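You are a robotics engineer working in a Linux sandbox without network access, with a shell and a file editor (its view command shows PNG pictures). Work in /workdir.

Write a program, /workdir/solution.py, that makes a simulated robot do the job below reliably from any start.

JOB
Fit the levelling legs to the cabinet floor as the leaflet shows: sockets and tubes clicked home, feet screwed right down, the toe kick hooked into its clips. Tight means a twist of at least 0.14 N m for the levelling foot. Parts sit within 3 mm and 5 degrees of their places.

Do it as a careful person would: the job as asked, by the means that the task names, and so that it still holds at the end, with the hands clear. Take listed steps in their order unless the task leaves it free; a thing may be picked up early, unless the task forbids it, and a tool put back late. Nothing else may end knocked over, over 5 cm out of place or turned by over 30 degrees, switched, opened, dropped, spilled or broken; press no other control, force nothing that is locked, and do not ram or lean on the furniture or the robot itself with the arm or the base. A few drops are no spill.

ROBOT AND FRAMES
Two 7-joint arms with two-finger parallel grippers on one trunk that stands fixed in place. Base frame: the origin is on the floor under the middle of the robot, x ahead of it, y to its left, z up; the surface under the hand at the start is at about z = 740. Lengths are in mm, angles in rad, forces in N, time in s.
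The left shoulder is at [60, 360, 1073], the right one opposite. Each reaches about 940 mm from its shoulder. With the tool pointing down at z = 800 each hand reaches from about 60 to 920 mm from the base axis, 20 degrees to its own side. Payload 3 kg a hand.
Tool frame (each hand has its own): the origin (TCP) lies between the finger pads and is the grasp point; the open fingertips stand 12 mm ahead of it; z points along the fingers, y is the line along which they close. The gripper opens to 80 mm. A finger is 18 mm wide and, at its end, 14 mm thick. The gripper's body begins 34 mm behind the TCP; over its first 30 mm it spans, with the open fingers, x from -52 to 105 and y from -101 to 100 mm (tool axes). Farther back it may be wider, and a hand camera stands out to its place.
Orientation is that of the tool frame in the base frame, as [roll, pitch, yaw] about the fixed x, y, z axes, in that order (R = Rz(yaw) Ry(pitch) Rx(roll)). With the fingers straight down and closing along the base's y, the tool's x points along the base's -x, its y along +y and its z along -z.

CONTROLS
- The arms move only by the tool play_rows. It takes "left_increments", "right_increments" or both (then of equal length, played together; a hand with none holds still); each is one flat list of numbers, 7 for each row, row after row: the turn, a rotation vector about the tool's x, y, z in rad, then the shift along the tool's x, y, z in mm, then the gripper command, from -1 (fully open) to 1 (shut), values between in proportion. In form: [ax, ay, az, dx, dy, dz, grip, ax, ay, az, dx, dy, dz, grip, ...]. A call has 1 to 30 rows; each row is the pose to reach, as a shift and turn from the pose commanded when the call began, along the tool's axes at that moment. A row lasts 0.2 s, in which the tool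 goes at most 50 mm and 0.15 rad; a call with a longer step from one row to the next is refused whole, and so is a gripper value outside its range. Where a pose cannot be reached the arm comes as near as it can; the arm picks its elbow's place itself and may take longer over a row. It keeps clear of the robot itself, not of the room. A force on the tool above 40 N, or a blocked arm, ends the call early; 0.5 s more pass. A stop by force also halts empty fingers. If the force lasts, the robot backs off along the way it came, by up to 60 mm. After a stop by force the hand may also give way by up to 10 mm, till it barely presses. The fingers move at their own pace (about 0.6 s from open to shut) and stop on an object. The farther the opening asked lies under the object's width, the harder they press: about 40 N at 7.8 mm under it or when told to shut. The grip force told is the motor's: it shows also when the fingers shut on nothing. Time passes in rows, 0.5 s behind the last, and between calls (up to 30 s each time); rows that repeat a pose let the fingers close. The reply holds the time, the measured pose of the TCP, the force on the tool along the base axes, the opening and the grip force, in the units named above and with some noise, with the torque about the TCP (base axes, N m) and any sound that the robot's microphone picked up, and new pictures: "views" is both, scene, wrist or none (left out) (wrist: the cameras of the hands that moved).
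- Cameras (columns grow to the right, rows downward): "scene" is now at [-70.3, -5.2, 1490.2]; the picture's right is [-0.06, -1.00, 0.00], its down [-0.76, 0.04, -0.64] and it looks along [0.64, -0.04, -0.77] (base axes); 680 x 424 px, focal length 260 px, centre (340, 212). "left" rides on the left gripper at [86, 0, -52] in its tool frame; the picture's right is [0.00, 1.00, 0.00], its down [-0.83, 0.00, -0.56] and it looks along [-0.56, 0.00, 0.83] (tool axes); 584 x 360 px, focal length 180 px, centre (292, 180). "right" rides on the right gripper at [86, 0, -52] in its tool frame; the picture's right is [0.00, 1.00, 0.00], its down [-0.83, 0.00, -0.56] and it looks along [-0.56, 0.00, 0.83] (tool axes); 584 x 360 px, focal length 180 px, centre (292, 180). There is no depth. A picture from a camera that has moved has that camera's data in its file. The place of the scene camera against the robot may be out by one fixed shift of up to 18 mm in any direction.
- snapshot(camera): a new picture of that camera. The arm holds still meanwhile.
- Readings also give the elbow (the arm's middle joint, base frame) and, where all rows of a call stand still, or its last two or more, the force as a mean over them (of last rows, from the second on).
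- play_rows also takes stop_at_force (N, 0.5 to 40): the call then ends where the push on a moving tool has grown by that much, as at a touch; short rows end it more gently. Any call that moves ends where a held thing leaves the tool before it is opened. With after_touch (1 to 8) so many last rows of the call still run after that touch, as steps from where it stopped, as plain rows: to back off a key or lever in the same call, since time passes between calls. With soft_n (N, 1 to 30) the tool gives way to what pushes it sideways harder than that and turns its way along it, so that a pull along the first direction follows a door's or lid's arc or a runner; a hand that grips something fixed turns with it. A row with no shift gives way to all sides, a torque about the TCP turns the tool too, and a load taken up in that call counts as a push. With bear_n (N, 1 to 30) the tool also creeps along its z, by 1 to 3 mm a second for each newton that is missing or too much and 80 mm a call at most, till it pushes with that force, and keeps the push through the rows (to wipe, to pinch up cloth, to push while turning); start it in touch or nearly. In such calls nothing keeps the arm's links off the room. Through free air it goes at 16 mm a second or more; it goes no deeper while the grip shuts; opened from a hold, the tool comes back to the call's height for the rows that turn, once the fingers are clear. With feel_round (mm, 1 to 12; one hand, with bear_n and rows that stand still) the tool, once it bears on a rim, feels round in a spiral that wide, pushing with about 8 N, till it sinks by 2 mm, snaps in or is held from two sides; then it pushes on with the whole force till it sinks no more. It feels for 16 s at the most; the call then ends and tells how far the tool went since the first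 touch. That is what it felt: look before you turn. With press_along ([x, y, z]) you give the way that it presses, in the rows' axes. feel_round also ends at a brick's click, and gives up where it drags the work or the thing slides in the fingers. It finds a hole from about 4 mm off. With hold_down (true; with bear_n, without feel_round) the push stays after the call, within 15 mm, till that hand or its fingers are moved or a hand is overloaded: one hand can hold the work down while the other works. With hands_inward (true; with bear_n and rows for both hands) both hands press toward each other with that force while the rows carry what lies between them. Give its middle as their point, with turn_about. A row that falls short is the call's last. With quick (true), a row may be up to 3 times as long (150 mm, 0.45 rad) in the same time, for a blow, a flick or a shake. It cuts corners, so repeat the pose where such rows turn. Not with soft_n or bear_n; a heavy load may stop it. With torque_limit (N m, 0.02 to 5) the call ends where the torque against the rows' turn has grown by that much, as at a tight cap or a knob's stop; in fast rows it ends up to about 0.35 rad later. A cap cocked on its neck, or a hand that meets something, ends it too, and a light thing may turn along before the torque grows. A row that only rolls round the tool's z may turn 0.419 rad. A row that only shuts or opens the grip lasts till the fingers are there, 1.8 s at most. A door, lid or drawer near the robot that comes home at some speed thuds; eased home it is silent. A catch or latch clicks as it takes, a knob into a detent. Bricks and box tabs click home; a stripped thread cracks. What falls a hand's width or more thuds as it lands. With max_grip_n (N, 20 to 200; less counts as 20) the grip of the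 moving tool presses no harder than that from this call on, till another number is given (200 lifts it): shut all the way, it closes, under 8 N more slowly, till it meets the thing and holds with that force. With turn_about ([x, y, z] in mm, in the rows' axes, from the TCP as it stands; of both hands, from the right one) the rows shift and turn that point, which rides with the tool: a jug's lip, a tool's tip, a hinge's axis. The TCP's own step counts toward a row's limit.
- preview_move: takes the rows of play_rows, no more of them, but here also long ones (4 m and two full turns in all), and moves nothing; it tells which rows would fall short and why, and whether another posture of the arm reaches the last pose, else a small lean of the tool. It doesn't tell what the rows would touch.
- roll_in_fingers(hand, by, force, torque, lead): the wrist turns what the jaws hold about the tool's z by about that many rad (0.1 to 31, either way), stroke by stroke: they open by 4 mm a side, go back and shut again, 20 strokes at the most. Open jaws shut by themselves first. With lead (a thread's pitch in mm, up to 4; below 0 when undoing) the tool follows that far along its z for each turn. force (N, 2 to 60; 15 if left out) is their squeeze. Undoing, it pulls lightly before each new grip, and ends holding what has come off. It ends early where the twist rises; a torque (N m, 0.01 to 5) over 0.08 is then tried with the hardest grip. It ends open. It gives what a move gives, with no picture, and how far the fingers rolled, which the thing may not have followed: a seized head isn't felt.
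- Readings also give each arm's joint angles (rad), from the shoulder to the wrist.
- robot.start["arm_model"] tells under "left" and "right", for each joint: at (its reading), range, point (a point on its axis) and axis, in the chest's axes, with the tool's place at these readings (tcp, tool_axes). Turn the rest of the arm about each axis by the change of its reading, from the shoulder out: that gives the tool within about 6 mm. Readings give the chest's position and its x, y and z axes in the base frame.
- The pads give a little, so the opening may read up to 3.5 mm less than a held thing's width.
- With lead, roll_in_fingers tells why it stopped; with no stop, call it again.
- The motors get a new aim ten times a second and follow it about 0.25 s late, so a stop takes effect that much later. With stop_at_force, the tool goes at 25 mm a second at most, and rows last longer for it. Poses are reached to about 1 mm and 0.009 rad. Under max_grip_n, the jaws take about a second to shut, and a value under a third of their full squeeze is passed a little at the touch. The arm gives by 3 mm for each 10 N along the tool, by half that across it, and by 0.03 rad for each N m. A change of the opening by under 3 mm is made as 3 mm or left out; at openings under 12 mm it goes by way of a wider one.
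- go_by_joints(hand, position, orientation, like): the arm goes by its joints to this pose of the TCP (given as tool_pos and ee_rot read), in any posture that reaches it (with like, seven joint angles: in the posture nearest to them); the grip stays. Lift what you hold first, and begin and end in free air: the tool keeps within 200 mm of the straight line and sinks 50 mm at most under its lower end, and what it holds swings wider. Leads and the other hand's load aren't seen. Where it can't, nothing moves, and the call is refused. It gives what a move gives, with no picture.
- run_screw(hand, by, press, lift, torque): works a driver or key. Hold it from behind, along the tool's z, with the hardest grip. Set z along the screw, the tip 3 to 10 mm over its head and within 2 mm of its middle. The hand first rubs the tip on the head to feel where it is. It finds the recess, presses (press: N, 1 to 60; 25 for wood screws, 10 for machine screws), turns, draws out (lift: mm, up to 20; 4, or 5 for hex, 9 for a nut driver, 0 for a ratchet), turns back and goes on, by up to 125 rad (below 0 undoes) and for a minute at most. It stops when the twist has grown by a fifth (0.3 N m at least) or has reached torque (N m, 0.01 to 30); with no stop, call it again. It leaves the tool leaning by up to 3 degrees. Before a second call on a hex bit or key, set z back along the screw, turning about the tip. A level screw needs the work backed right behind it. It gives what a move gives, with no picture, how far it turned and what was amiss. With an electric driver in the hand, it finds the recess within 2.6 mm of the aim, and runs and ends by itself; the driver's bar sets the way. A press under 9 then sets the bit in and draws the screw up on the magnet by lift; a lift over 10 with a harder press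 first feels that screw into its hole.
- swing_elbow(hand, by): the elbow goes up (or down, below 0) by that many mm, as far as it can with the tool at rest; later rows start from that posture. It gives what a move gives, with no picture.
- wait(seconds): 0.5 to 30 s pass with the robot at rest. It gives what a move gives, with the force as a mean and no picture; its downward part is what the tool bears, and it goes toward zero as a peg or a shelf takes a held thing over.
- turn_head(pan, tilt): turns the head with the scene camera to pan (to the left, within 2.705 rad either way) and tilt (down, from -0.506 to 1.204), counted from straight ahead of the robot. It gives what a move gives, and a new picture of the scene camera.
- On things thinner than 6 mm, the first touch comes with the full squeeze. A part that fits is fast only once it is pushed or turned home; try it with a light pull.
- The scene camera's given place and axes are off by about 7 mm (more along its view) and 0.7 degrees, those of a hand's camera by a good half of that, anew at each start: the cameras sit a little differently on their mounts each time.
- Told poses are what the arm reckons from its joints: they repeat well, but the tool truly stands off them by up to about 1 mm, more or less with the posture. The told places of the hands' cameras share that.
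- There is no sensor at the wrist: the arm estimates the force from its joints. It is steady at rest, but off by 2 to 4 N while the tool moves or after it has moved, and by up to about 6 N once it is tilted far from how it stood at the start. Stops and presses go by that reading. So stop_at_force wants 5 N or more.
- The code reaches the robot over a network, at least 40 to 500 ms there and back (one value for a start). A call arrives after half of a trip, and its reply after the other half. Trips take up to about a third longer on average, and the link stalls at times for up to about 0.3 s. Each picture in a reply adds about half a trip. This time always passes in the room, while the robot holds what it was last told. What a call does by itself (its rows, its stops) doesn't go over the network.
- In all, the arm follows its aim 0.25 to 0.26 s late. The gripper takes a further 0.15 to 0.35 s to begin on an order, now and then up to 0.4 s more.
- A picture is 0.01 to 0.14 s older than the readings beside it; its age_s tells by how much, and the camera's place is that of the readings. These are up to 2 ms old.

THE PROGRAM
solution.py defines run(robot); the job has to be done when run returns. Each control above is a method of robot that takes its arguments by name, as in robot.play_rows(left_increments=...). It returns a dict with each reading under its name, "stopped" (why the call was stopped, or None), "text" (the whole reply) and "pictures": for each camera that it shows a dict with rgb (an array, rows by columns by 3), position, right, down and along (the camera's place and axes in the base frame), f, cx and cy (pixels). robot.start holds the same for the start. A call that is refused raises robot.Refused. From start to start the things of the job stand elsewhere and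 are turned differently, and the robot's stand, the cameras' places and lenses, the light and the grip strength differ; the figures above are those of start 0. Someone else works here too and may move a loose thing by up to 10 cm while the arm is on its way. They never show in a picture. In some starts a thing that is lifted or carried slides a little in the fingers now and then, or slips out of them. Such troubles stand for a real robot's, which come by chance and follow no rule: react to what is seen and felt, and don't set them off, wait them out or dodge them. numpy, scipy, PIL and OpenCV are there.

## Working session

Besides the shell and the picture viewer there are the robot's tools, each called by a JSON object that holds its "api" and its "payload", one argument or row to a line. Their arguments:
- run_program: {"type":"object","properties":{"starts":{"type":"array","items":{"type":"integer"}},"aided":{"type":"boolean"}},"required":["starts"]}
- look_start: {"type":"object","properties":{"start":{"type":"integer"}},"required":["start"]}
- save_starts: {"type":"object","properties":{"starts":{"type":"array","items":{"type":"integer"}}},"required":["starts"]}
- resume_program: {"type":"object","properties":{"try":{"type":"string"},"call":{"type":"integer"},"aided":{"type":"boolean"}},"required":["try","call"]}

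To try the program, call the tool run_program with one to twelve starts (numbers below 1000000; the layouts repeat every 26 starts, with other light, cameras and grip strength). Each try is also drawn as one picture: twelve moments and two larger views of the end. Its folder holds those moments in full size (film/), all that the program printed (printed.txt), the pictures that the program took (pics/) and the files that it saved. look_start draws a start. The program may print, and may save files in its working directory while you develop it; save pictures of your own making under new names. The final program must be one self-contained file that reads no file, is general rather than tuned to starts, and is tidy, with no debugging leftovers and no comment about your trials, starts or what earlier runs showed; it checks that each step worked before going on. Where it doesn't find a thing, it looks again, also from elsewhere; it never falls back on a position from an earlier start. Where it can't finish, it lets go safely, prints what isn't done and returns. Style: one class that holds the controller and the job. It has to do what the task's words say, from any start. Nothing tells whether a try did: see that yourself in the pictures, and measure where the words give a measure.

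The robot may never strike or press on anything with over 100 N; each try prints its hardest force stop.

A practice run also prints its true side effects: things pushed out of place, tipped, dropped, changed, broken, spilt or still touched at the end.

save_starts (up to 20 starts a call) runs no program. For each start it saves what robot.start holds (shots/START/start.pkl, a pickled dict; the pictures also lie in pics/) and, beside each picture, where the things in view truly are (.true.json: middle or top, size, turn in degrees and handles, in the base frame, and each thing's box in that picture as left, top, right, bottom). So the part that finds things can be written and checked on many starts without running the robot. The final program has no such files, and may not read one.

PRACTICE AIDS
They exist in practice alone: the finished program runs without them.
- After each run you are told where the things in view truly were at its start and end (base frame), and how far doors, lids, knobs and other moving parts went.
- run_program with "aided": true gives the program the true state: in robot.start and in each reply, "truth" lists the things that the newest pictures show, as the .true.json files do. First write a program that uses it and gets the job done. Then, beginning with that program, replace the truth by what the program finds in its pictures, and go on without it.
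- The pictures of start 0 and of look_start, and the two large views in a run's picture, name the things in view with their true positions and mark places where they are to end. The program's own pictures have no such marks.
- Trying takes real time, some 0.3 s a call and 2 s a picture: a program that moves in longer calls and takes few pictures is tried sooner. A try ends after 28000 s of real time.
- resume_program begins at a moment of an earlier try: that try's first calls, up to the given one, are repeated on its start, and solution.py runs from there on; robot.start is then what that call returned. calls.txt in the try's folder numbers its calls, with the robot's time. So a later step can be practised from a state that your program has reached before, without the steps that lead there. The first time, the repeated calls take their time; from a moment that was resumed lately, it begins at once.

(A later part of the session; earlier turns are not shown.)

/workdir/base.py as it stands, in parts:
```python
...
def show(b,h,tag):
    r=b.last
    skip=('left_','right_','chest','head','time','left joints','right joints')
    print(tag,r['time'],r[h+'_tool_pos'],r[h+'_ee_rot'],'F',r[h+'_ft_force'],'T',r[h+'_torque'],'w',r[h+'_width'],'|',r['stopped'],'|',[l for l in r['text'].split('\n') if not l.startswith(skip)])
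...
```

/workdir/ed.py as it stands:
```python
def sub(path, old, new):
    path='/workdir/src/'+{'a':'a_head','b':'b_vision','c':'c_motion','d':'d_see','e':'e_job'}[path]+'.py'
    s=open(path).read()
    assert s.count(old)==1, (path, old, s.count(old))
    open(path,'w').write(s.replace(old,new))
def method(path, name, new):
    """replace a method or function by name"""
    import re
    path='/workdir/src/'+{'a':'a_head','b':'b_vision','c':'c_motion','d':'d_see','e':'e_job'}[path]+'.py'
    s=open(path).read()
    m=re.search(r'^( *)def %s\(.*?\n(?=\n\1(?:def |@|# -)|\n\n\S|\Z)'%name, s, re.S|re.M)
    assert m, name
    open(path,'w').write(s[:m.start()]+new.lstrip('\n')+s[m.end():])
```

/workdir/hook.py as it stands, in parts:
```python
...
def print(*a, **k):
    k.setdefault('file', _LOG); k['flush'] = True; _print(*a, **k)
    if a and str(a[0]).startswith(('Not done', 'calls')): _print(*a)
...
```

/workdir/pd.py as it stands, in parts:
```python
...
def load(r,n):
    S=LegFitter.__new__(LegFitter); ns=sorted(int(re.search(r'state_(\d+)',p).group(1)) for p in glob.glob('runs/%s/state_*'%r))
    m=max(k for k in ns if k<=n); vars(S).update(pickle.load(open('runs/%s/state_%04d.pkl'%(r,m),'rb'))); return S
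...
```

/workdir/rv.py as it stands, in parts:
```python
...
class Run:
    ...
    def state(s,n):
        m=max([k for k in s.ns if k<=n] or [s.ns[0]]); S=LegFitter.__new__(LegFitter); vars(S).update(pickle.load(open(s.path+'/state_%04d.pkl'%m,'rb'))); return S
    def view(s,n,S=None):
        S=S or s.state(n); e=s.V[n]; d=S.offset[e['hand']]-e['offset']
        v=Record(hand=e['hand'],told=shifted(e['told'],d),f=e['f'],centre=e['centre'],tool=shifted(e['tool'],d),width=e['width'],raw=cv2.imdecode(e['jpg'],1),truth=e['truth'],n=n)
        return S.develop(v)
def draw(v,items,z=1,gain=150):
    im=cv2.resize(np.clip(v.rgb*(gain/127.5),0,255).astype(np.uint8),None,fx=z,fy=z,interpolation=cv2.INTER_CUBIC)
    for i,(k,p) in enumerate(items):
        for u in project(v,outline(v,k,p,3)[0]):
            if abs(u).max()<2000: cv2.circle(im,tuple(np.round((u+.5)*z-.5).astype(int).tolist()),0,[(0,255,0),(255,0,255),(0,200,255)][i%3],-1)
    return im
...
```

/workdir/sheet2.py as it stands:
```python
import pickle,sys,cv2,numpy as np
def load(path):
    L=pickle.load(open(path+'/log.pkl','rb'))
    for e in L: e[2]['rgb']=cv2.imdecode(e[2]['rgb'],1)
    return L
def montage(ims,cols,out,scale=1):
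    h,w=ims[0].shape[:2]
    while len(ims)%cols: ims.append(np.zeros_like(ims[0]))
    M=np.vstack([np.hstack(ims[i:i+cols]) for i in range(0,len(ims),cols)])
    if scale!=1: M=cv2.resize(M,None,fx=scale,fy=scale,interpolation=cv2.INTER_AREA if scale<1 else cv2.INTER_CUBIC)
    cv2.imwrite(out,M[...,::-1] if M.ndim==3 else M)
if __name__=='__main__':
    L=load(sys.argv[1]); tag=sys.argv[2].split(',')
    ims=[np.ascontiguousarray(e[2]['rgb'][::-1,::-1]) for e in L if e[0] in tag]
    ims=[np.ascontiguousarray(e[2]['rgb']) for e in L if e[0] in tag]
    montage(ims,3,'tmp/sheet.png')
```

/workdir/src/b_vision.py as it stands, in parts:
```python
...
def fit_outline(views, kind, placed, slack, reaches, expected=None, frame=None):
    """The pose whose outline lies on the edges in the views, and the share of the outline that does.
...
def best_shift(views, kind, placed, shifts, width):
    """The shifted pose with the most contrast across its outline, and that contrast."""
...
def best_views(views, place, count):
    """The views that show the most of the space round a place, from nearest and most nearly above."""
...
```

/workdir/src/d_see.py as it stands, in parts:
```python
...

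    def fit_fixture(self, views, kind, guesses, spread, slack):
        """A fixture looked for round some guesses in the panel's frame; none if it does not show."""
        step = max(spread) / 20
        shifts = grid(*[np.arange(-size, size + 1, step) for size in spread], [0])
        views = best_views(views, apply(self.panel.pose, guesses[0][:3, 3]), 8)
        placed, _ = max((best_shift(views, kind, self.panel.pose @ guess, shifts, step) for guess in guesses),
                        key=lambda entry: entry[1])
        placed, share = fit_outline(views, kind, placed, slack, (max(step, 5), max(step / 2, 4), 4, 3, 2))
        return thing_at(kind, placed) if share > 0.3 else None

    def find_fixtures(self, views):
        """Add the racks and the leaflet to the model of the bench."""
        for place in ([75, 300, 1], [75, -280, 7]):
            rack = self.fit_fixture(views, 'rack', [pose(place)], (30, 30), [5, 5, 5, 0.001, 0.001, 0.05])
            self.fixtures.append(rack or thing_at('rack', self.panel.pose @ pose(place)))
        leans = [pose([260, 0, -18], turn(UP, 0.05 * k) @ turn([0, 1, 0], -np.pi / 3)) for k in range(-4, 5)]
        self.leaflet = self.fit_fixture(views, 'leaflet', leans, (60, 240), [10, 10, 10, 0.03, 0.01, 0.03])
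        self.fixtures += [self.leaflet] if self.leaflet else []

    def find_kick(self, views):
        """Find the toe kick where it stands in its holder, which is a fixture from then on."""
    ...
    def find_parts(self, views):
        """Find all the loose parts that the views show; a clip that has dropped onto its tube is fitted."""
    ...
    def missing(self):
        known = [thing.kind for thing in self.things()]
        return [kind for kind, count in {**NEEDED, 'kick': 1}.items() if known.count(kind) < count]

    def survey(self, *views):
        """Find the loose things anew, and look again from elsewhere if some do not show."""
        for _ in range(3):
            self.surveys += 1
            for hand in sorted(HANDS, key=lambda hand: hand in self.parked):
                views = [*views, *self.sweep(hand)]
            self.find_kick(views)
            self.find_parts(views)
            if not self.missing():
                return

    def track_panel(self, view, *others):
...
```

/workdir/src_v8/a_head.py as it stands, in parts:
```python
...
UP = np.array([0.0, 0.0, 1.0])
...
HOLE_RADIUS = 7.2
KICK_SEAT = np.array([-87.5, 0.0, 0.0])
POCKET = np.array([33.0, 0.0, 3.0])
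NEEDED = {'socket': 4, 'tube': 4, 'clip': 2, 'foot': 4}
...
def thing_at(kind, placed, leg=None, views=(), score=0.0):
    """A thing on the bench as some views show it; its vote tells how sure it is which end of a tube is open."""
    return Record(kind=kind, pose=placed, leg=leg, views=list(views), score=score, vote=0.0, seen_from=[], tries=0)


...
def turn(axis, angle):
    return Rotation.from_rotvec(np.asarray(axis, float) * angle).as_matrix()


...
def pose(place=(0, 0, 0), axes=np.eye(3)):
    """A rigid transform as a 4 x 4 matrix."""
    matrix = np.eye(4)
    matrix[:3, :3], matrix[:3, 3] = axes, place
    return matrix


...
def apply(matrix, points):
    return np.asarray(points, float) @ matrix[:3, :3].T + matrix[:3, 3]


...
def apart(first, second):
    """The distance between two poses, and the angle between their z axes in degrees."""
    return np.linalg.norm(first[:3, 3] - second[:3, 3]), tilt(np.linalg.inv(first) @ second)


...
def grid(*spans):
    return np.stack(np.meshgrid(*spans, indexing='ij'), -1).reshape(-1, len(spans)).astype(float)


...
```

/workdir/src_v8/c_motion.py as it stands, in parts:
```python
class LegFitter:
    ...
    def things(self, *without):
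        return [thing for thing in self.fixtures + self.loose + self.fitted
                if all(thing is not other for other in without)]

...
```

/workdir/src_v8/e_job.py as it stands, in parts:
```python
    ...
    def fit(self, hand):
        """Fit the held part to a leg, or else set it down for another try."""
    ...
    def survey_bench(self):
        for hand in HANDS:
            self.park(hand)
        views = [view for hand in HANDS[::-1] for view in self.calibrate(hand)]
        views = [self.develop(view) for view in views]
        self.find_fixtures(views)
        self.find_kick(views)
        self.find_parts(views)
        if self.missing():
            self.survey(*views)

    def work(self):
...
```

View /workdir/runs/035_start232/film.png

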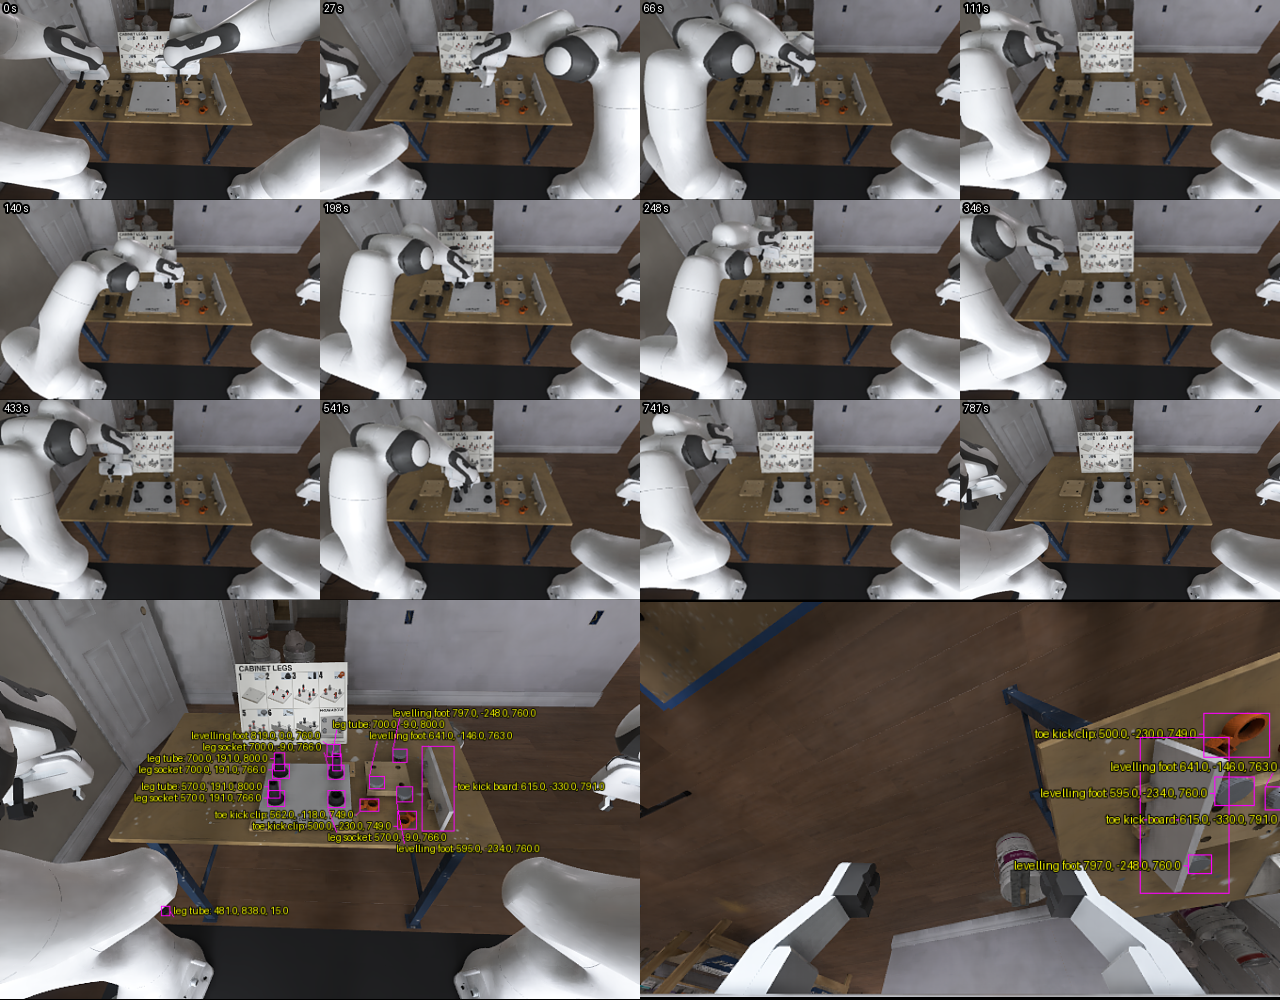

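```bash
cd /workdir && cat > tmp/a.py <<'EOF'
from rv import *
for p in sorted(glob.glob('runs/032_*')+glob.glob('runs/034_*')+glob.glob('runs/035_*')):
    if not glob.glob(p+'/state_*'): continue
    f=sorted(glob.glob(p+'/state_*'))[0]; S=pickle.load(open(f,'rb'))
    if not S['panel']: continue
    I=np.linalg.inv(S['panel'].pose)
    print(p[5:],*[t.kind[0]+str((I@t.pose)[:3,3].round(1)) for t in S['fixtures'] if t.kind in('rack','leaflet','kick')])
EOF
python3 tmp/a.py; grep -n "leaflet" src/*.py
```

```text
032_start200 r[ 75.2 299.5   0.9] r[  74.8 -279.8    7.4] l[278.8  40.5 -15.6] k[   4.7 -424.4   33.5]
032_start201 r[ 75.2 300.1   1.3] r[  75.2 -280.     7. ] l[255.4 113.1 -15.3] k[   5.6 -425.3   32.4]
032_start202 r[ 75.1 299.7   1. ] r[  74.9 -280.1    7.3] l[263.5 -31.6 -15. ] k[   4.8 -425.1   33.1]
032_start203 r[ 75.3 300.    1.1] r[  75.3 -280.1    7.3] l[ 242.2 -121.8  -14.2] k[   5.1 -425.2   32.7]
032_start204 r[ 75.3 299.7   1. ] r[  75.5 -279.7    6.9] l[247.1 -57.8 -16. ] k[   5.8 -425.1   32.3]
032_start205 r[ 75.  299.8   1.1] r[  75.4 -279.9    7. ] l[286.4 -45.7 -15. ] k[   5.4 -425.    32.5]
032_start206 r[ 75.4 300.2   1.2] r[  75.1 -280.1    6.9] l[270.2  66.  -15.1] k[   4.4 -425.4   32.5]
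032_start207 r[ 74.9 299.8   1.1] r[  75.5 -279.8    7.1] l[266.3 -81.3 -14.1] k[   5.2 -425.1   32.6]
032_start208 r[ 75. 300.   1.] r[  75.7 -280.     7.1] l[264.   73.5 -15.2] k[   5.8 -425.3   32.6]
032_start209 r[ 75.3 299.8   1.1] r[  75.5 -280.3    7.2] l[ 271.7 -131.6  -14.5] k[   5.7 -425.4   32.7]
032_start210 r[ 75.1 299.7   1.3] r[  75.6 -279.8    7.1] l[ 269.8 -117.4  -15.8] k[   5.1 -425.    32.3]
032_start211 r[ 75.4 299.6   1.2] r[  75.2 -280.     6.9] l[239.1  25.4 -14.4] k[   4.7 -425.4   32.1]
034_start212 r[ 74.9 300.    0.8] r[  75.8 -279.9    6.9] l[246.7  56.7 -14.2] k[   5.3 -425.    32.3]
034_start213 r[ 75.  299.8   1.2] r[  75.3 -279.9    7.3] l[243.5  -2.7 -14.5] k[   4.9 -424.9   32.6]
034_start214 r[ 75.3 299.9   1. ] r[  75.5 -279.8    6.8] l[255.7  25.8 -16.6] k[   5.2 -425.    32.3]
034_start215 r[ 75.2 300.    1. ] r[  75.4 -279.7    7.1] l[249.7  84.6 -16.8] k[   5.  -424.7   32.5]
034_start216 r[ 75.1 299.7   1.1] r[  75.2 -279.9    7.2] l[256.4  66.4 -16.7] k[   5.1 -425.1   32.7]
034_start217 r[ 75.1 300.1   0.9] r[  75.4 -280.1    7.2] l[269.8 136.6 -14.9] k[   5.1 -425.1   32.9]
034_start218 r[ 75.4 299.7   0.7] r[  75.5 -279.9    7. ] l[266.2  34.3 -15.9] k[   5.4 -425.2   32.7]
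034_start220 r[ 75.2 299.7   1.2] r[  75.2 -280.     7. ] l[269.4  44.1 -19.7] k[   4.9 -425.    32.5]
034_start221 r[ 75.1 299.9   1.3] r[  75.5 -280.     7. ] l[280.2  17.1 -17.9] k[   5.6 -425.4   32.4]
034_start222 r[ 75.1 299.5   1.2] r[  75.6 -279.9    6.9] l[265.2 104.3 -19.7] k[   5.4 -425.1   32.6]
034_start223 r[ 75.1 299.7   1.3] r[  75.2 -280.     7. ] l[267.8  -2.3 -14.8] k[   5.1 -425.2   32.5]
035_start219 r[ 75.1 300.1   0.6] r[  75.6 -279.7    7.5] l[207.8  96.1 -15.1] k[   5.9 -425.    32.9]
035_start224 r[ 75.2 300.    1. ] r[  75.3 -279.7    7.3] l[247.  -41.2 -14.1] k[   5.2 -424.9   32.4]
035_start225 r[ 75.1 299.1   1.2] r[  75.  -279.9    6.9] l[275.7 -51.  -15.6] k[   4.4 -424.9   32.8]
035_start226 r[ 75.2 300.    1.4] r[  75.1 -280.5    7. ] l[281.7  40.7 -17.9] k[   5.  -425.6   32.1]
035_start227 r[ 75.4 300.5   1. ] r[  75.2 -280.     6.9] l[255.7 112.9 -15.3] k[   5.  -425.5   32.6]
035_start228 r[ 75.2 299.7   1.1] r[  75.2 -279.8    7.1] l[263.2 -31.8 -15.8] k[   4.8 -425.1   32.9]
035_start229 r[ 75.1 299.6   1.3] r[  74.7 -280.2    7. ] l[ 242.  -121.8  -16.2] k[   4.2 -425.    32.5]
035_start230 r[ 75.2 299.9   1. ] r[  75.  -280.1    6.8] l[247.4 -58.2 -16. ] k[   4.4 -425.1   32.1]
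035_start231 r[ 74.9 299.9   1. ] r[  75.3 -279.8    7.1] l[289.6 -45.4 -17.5] k[   5.4 -425.1   32.7]
035_start232 r[ 75.2 300.    1. ] r[  74.9 -280.     6.7] l[269.8  66.  -15.6] k[   4.2 -425.    32.1]
035_start233 r[ 75.2 299.9   1. ] r[  75.3 -279.7    7. ] l[267.1 -81.1 -15.1] k[   4.7 -425.    32.8]
035_start234 r[ 74.9 300.    1. ] r[  75.2 -280.     7.1] l[263.5  73.5 -14.6] k[   5.2 -425.2   32.8]
src/a_head.py:1:"""Fit the levelling legs and the toe kick to a cabinet floor, in the order of the leaflet.
src/a_head.py:98:    'leaflet': Record(tone='white', solids=[slab((0, 320), (-211, 211), (-1, 0))],
src/c_motion.py:17:        self.panel = self.kick = self.leaflet = None
src/d_see.py:28:        boards = [thing for thing in self.things(*sought) if thing.kind in ('kick', 'leaflet')]
src/d_see.py:111:        """Add the racks and the leaflet to the model of the bench."""
src/d_see.py:116:        self.leaflet = self.fit_fixture(views, 'leaflet', leans, (60, 240), [10, 10, 10, 0.03, 0.01, 0.03])
src/d_see.py:117:        self.fixtures += [self.leaflet] if self.leaflet else []
```

```bash
cd /workdir && cat > tmp/a.py <<'EOF'
from rv import *
for p in sorted(glob.glob('runs/032_*')+glob.glob('runs/034_*')+glob.glob('runs/035_*')+glob.glob('runs/022_*')):
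    if not glob.glob(p+'/state_*'): continue
    R=Run(p); S=R.state(0)
    if not S.panel: continue
    views=[R.view(n,S) for n in sorted(R.V) if n<=R.ns[0]]
    out=[]
    for place in ([75, 300, 1], [75, -280, 7]):
        spread=(30,30); step = max(spread) / 20
        shifts = grid(*[np.arange(-size, size + 1, step) for size in spread], [0])
        vs = best_views(views, apply(S.panel.pose, place), 8)
        placed,c=best_shift(vs,'rack',S.panel.pose@pose(place),shifts,step)
        placed, share = fit_outline(vs, 'rack', placed, [5, 5, 5, 0.001, 0.001, 0.05], (5,4, 4, 3, 2))
        out.append('%.2f'%share)
    L=[t for t in S.fixtures if t.kind=='leaflet']
    out.append('%.2f'%fit_outline(best_views(views,apply(S.panel.pose,[260,0,-18]),8),'leaflet',L[0].pose,[10, 10, 10, 0.03, 0.01, 0.03],(2,))[1] if L else '-')
    print(p[-3:],*out,end=' | ')
EOF
python3 tmp/a.py
```

```text
104 0.77 0.88 0.93 | 109 0.76 0.81 0.88 | 110 0.78 0.93 0.95 | 111 0.68 0.83 0.91 | 112 0.74 0.88 0.97 | 113 0.80 0.73 0.97 | 114 0.73 0.76 0.80 | 115 0.55 0.85 0.96 | 116 0.66 0.82 0.84 | 117 0.64 0.81 0.98 | 118 0.79 0.91 0.97 | 129 0.67 0.86 0.98 | 200 0.56 0.80 0.97 | 201 0.67 0.84 0.96 | 202 0.72 0.87 0.95 | 203 0.85 0.86 0.94 | 204 0.75 0.74 0.93 | 205 0.70 0.92 0.97 | 206 0.81 0.79 0.98 | 207 0.66 0.82 0.91 | 208 0.76 0.78 0.96 | 209 0.72 0.96 0.96 | 210 0.62 0.74 0.95 | 211 0.73 0.78 0.79 | 212 0.47 0.86 0.97 | 213 0.71 0.70 0.88 | 214 0.75 0.82 0.93 | 215 0.68 0.82 0.91 | 216 0.73 0.90 0.96 | 217 0.78 0.74 0.97 | 218 0.73 0.80 0.29 | 220 0.66 0.84 0.95 | 221 0.70 0.88 0.88 | 222 0.77 0.89 0.86 | 223 0.71 0.80 0.91 | 219 0.48 0.91 0.96 | 224 0.70 0.89 0.82 | 225 0.59 0.85 0.96 | 226 0.57 0.91 0.94 | 227 0.64 0.81 1.00 | 228 0.73 0.92 0.95 | 229 0.80 0.83 0.93 | 230 0.72 0.78 0.91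 | 231 0.66 0.85 0.93 | 232 0.80 0.66 0.97 | 233 0.71 0.86 1.00 | 234 0.77 0.86 0.95 | 
```

```bash
cd /workdir && cat > tmp/a.py <<'EOF'
from rv import *
ims=[]
for p in ('runs/022_start114','runs/034_start218'):
    R=Run(p); S=R.state(0)
    views=[R.view(n,S) for n in sorted(R.V) if n<=R.ns[0]]
    L=[t for t in S.fixtures if t.kind=='leaflet'][0]
    print((np.linalg.inv(S.panel.pose)@L.pose).round(2))
    vs=best_views(views,apply(S.panel.pose,[260,0,-18]),8)
    ims.append(np.hstack([draw(v,[('leaflet',L.pose)],1,110) for v in vs[:2]]))
    ims.append(np.hstack([np.dstack([v.tones['white']]*3) for v in vs[:2]]))
cv2.imwrite('tmp/o.png',cv2.resize(np.vstack(ims),None,fx=.8,fy=.8)[:,:,::-1])
EOF
python3 tmp/a.py
```

```text
[[  0.5    0.1   -0.86 263.98]
 [ -0.05   1.     0.08  -0.87]
 [  0.87  -0.     0.5  -15.38]
 [  0.     0.     0.     1.  ]]
[[  0.5    0.14  -0.86 266.21]
 [ -0.04   0.99   0.14  34.28]
 [  0.87  -0.03   0.5  -15.88]
 [  0.     0.     0.     1.  ]]
```

View /workdir/tmp/o.png

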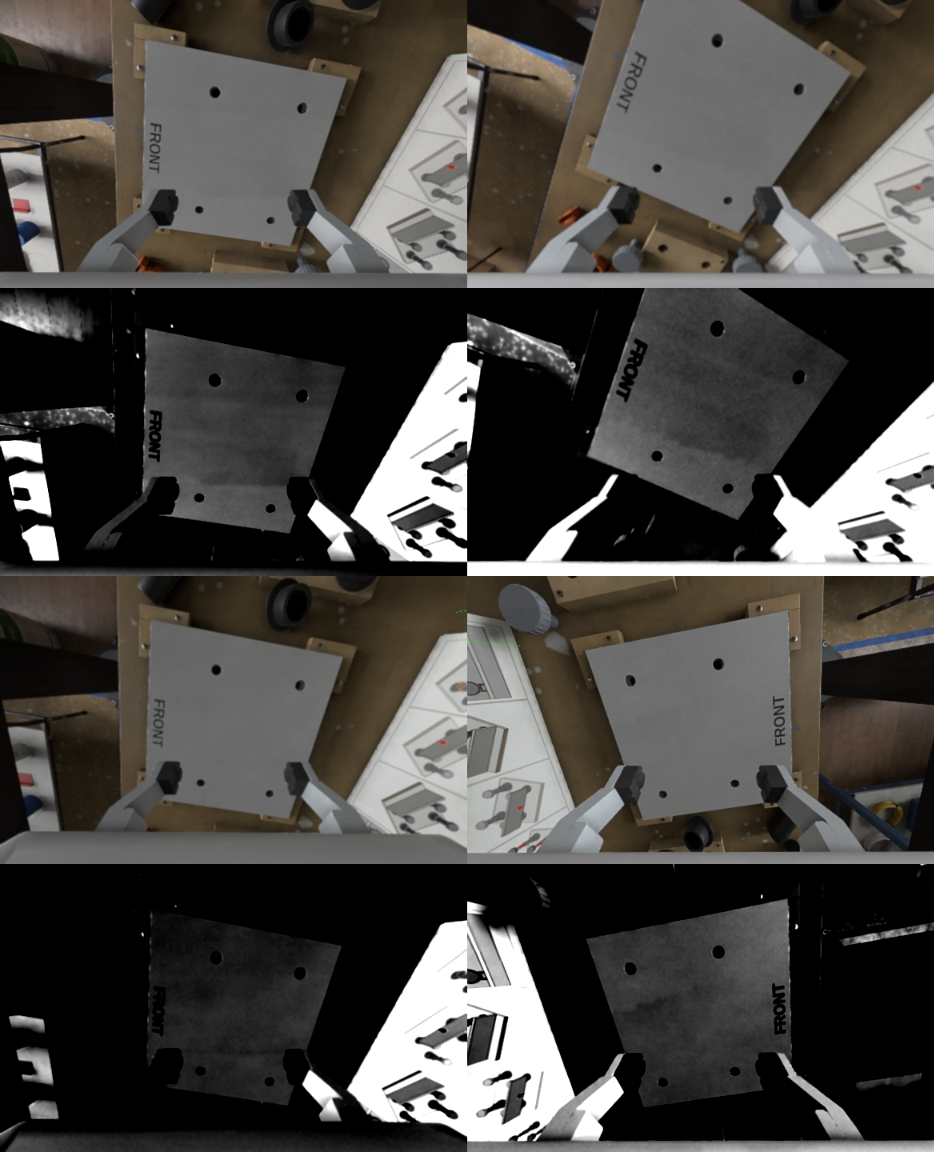

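```bash
cd /workdir && cat > tmp/e.py <<'EOF'
from ed import *
method('d','fit_fixture','''    def fit_fixture(self, views, kind, guesses, spread, slack):
        """A fixture looked for round some guesses in the panel's frame; none if it does not show."""
        step, fits = max(spread) / 20, []
        shifts = grid(*[np.arange(-size, size + 1, step) for size in spread], [0])
        views = best_views(views, apply(self.panel.pose, guesses[0][:3, 3]), 8)
        rough = [best_shift(views, kind, self.panel.pose @ guess, shifts, step) for guess in guesses]
        for placed, _ in sorted(rough, key=lambda entry: -entry[1])[:3]:
            for _ in range(2):
                fits.append(fit_outline(views, kind, placed, slack, (max(step, 5), max(step / 2, 4), 4, 3, 2)))
                placed = best_shift(views, kind, fits[-1][0], shifts / 3, step / 3)[0]
        placed, share = max(fits, key=lambda fit: fit[1])
        return thing_at(kind, placed) if share > 0.3 else None
''')
method('d','find_fixtures','''    def find_fixtures(self, views):
        """Add to the model of the bench the racks and the leaflet that it still lacks."""
        leans = [pose([260, 0, -18], turn(UP, 0.05 * k) @ turn([0, 1, 0], -np.pi / 3)) for k in range(-4, 5)]
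        sought = [('leaflet', leans, (60, 240), [10, 10, 10, 0.03, 0.01, 0.03])]
        sought += [('rack', [pose(place)], (30, 30), [5, 5, 5, 0.001, 0.001, 0.05]) for place in RACKS]
        for kind, guesses, spread, slack in sought:
            near = self.panel.pose @ guesses[0]
            if not any(thing.kind == kind and apart(thing.pose, near)[0] < 400 for thing in self.fixtures):
                self.fixtures += filter(None, [self.fit_fixture(views, kind, guesses, spread, slack)])
''')
sub('a',"KICK_SEAT =","RACKS = np.array([[75.0, 300, 1], [75, -280, 7]])\nKICK_SEAT =")
sub('c',"self.panel = self.kick = self.leaflet = None","self.panel = self.kick = None")
sub('d','''        known = [thing.kind for thing in self.things()]
        return [kind for kind, count in {**NEEDED, 'kick': 1}.items() if known.count(kind) < count]
''','''        known, counts = [thing.kind for thing in self.things()], {**NEEDED, 'kick': 1, 'rack': 2, 'leaflet': 1}
        return [kind for kind, count in counts.items() if known.count(kind) < count]

    def find_all(self, views):
        """Bring the model of the bench up to date from some views; false if something does not show."""
        self.find_fixtures(views)
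        self.find_kick(views)
        self.find_parts(views)
        return not self.missing()
''')
sub('d','''            self.find_kick(views)
            self.find_parts(views)
            if not self.missing():
                return
''','''            if self.find_all(views):
                return
''')
sub('e','''        self.find_fixtures(views)
        self.find_kick(views)
        self.find_parts(views)
        if self.missing():
            self.survey(*views)
''','''        if not self.find_all(views):
            self.survey(*views)
''')
EOF
python3 tmp/e.py && cat > tmp/a.py <<'EOF'
from rv import *
from multiprocessing import Pool
def one(p):
    R=Run(p); S=R.state(0)
    if not S.panel: return ''
    views=[R.view(n,S) for n in sorted(R.V) if n<=R.ns[0]]
    old=[t for t in S.fixtures if t.kind in('leaflet','rack','kick')]
    S.fixtures=[t for t in S.fixtures if t.kind in('panel','jig')]; t0=time.process_time()
    S.find_fixtures(views); S.find_kick(views); t0=time.process_time()-t0
    new=[t for t in S.fixtures if t.kind in('leaflet','rack','kick')]
    d=[min(apart(t.pose,o.pose)[0] for o in old if o.kind==t.kind) for t in new]
    sh=fit_outline(best_views(views,apply(S.panel.pose,[260,0,-18]),8),'leaflet',new[0].pose,[10, 10, 10, 0.03, 0.01, 0.03],(2,))[1]
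    n=len(S.fixtures); S.find_fixtures(views); assert n==len(S.fixtures)
    return '%s %s %.2f %.1fs'%(p[-3:],np.array(d).round(1),sh,t0)
ps=[p for p in sorted(glob.glob('runs/032_*')+glob.glob('runs/034_*')+glob.glob('runs/035_*')+glob.glob('runs/022_*')) if glob.glob(p+'/state_*')]
print(' | '.join(Pool(4).map(one,ps)))
EOF
python3 tmp/a.py; grep -n "missing" src/*.py
```

```text
104 [0.1 0.  0.  0. ] 0.94 4.4s | 109 [0.1 0.  0.  0. ] 0.89 3.9s | 110 [0. 0. 0. 0.] 0.95 3.8s | 111 [0.2 0.  0.  0. ] 0.91 4.6s | 112 [0.2 0.  0.  0. ] 0.98 4.3s | 113 [0.4 0.  0.  0. ] 0.97 4.1s | 114 [0.7 0.  0.  0. ] 0.80 4.2s | 115 [0.1 0.  0.1 0. ] 0.95 4.0s | 116 [0.6 0.  0.  0. ] 0.84 3.8s | 117 [0. 0. 0. 0.] 0.98 3.8s | 118 [0.1 0.  0.  0. ] 0.97 4.4s | 129 [0.2 0.  0.  0. ] 0.98 3.9s | 200 [0. 0. 0. 0.] 0.97 4.4s | 201 [0. 0. 0. 0.] 0.96 4.0s | 202 [0. 0. 0. 0.] 0.95 4.4s | 203 [0.1 0.  0.  0. ] 0.94 4.0s | 204 [0.1 0.  0.  0. ] 0.93 4.2s | 205 [0.1 0.  0.  0. ] 0.97 4.4s | 206 [0. 0. 0. 0.] 0.98 4.1s | 207 [0. 0. 0. 0.] 0.91 3.8s | 208 [0.  0.1 0.1 0.3] 0.96 3.9s | 209 [0.1 0.  0.  0. ] 0.96 3.8s | 210 [0.5 0.  0.  0. ] 0.96 3.9s | 211 [0. 0. 0. 0.] 0.79 4.2s | 212 [0. 0. 0. 0.] 0.97 4.2s | 213 [0.1 0.  0.  0. ] 0.89 3.9s | 214 [0. 0. 0. 0.] 0.93 3.8s | 215 [0. 0. 0. 0.] 0.91 4.4s | 216 [0.  0.  0.1 0. ] 0.96 4.3s | 217 [0.1 0.  0.  0. ] 0.97 3.9s | 218 [33.8  0.   0.   0. ] 0.81 4.7s |  | 220 [1. 0. 0. 0.] 0.95 3.4s | 221 [1.9 0.  0.  0. ] 0.93 4.3s | 222 [5.8 0.  0.  0. ] 0.95 3.9s | 223 [0.1 0.  0.1 0.1] 0.91 3.7s | 219 [0.  0.  0.1 0. ] 0.96 3.7s | 224 [5.1 0.  0.1 0. ] 0.92 3.6s | 225 [0. 0. 0. 0.] 0.96 3.9s | 226 [0.8 0.  0.  0. ] 0.94 3.9s | 227 [0. 0. 0. 0.] 1.00 4.4s | 228 [0. 0. 0. 0.] 0.95 3.9s | 229 [0. 0. 0. 0.] 0.93 4.1s | 230 [0.2 0.  0.  0. ] 0.91 4.2s | 231 [0.4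 0.  0.  0. ] 0.93 4.4s | 232 [0.1 0.  0.  0. ] 0.97 3.9s | 233 [0. 0. 0. 0.] 1.00 4.2s | 234 [0. 0. 0. 0.] 0.95 3.8s
src/d_see.py:232:    def missing(self):
src/d_see.py:241:        return not self.missing()
```

```bash
cd /workdir && cat > tmp/e.py <<'EOF'
from ed import *
s=open('src/d_see.py').read()
i=s.index('    def missing(self):'); j=s.index('    def find_all(self')
open('src/d_see.py','w').write(s[:i]+s[j:])
sub('d','''        return not self.missing()
''','''        known, counts = [thing.kind for thing in self.things()], {**NEEDED, 'kick': 1, 'rack': 2, 'leaflet': 1}
        return all(known.count(kind) >= count for kind, count in counts.items())
''')
EOF
python3 tmp/e.py && cp -r src src_v9 && ./build.sh final && awk 'length>120{print FILENAME": "FNR}' solution.py; (python3 -m pyflakes solution.py 2>&1 | head -5); grep -n "print\|open(\|truth\|#" solution.py | cut -c1-140; python3 - <<'EOF'
import ast,re
s=open('/workdir/solution.py').read(); t=ast.parse(s)
names=[n.name for n in ast.walk(t) if isinstance(n,(ast.FunctionDef,ast.ClassDef))]+[x.id for n in t.body if isinstance(n,ast.Assign) for x in n.targets if isinstance(x,ast.Name)]
print('unused:',[n for n in names if len(re.findall(r'\b'+n+r'\b',s))<2])
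attrs=set(re.findall(r'self\.(\w+)',s)); print('attrs once:',[a for a in attrs if len(re.findall(r'\b'+a+r'\b',s))<2])
EOF
tail -n 32 solution.py
```

```text
1706 solution.py
python3.13: No module named pyflakes
68:# A part's z points up once it is fitted, and a clip's x points to its pocket. Rests are the tilts
69:# in degrees at which a part lies still, each with the number of picks it then takes to fit it.
70:# Holds are rods that the fingers may close on, at certain heights and turns, and slant is how far
71:# the hand may lean while it fits the part. Entry, rest and home are heights of the part over the
72:# panel: as it meets its seat, slid in lightly, and finished.
107:# ---------------------------------------------------------------------------- geometry
348:# ---------------------------------------------------------------------------- pictures
672:    # ------------------------------------------------------------------------ kinematics
754:    # ------------------------------------------------------------------------ room
789:    # ------------------------------------------------------------------------ moving
884:    # ------------------------------------------------------------------------ looking
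1160:    # ------------------------------------------------------------------------ planning
1314:    # ------------------------------------------------------------------------ handling
1637:    # ------------------------------------------------------------------------ the job
1699:            print('Not done:', reason)
unused: ['__init__']
attrs once: []
            while self.held[hand] and self.width(hand) > 5:
                self.held[hand].width = float(round(self.width(hand)))
                with suppress(Lost):
                    self.put_aside(hand)
            self.held[hand] = None
            self.rise(hand)
            self.set_opening(hand, 80)

    def survey_bench(self):
        for hand in HANDS:
            self.park(hand)
        views = [view for hand in HANDS[::-1] for view in self.calibrate(hand)]
        views = [self.develop(view) for view in views]
        if not self.find_all(views):
            self.survey(*views)

    def work(self):
        try:
            self.survey_bench()
            for kind, count in NEEDED.items():
                self.fit_all(kind, count)
                self.square_clips()
            self.fit_all('kick', 1)
        except (Unfinished, self.robot.Refused) as reason:
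            print('Not done:', reason)
            self.free_hands()
        for hand in HANDS:
            self.park(hand)


def run(robot):
    LegFitter(robot).work()
```

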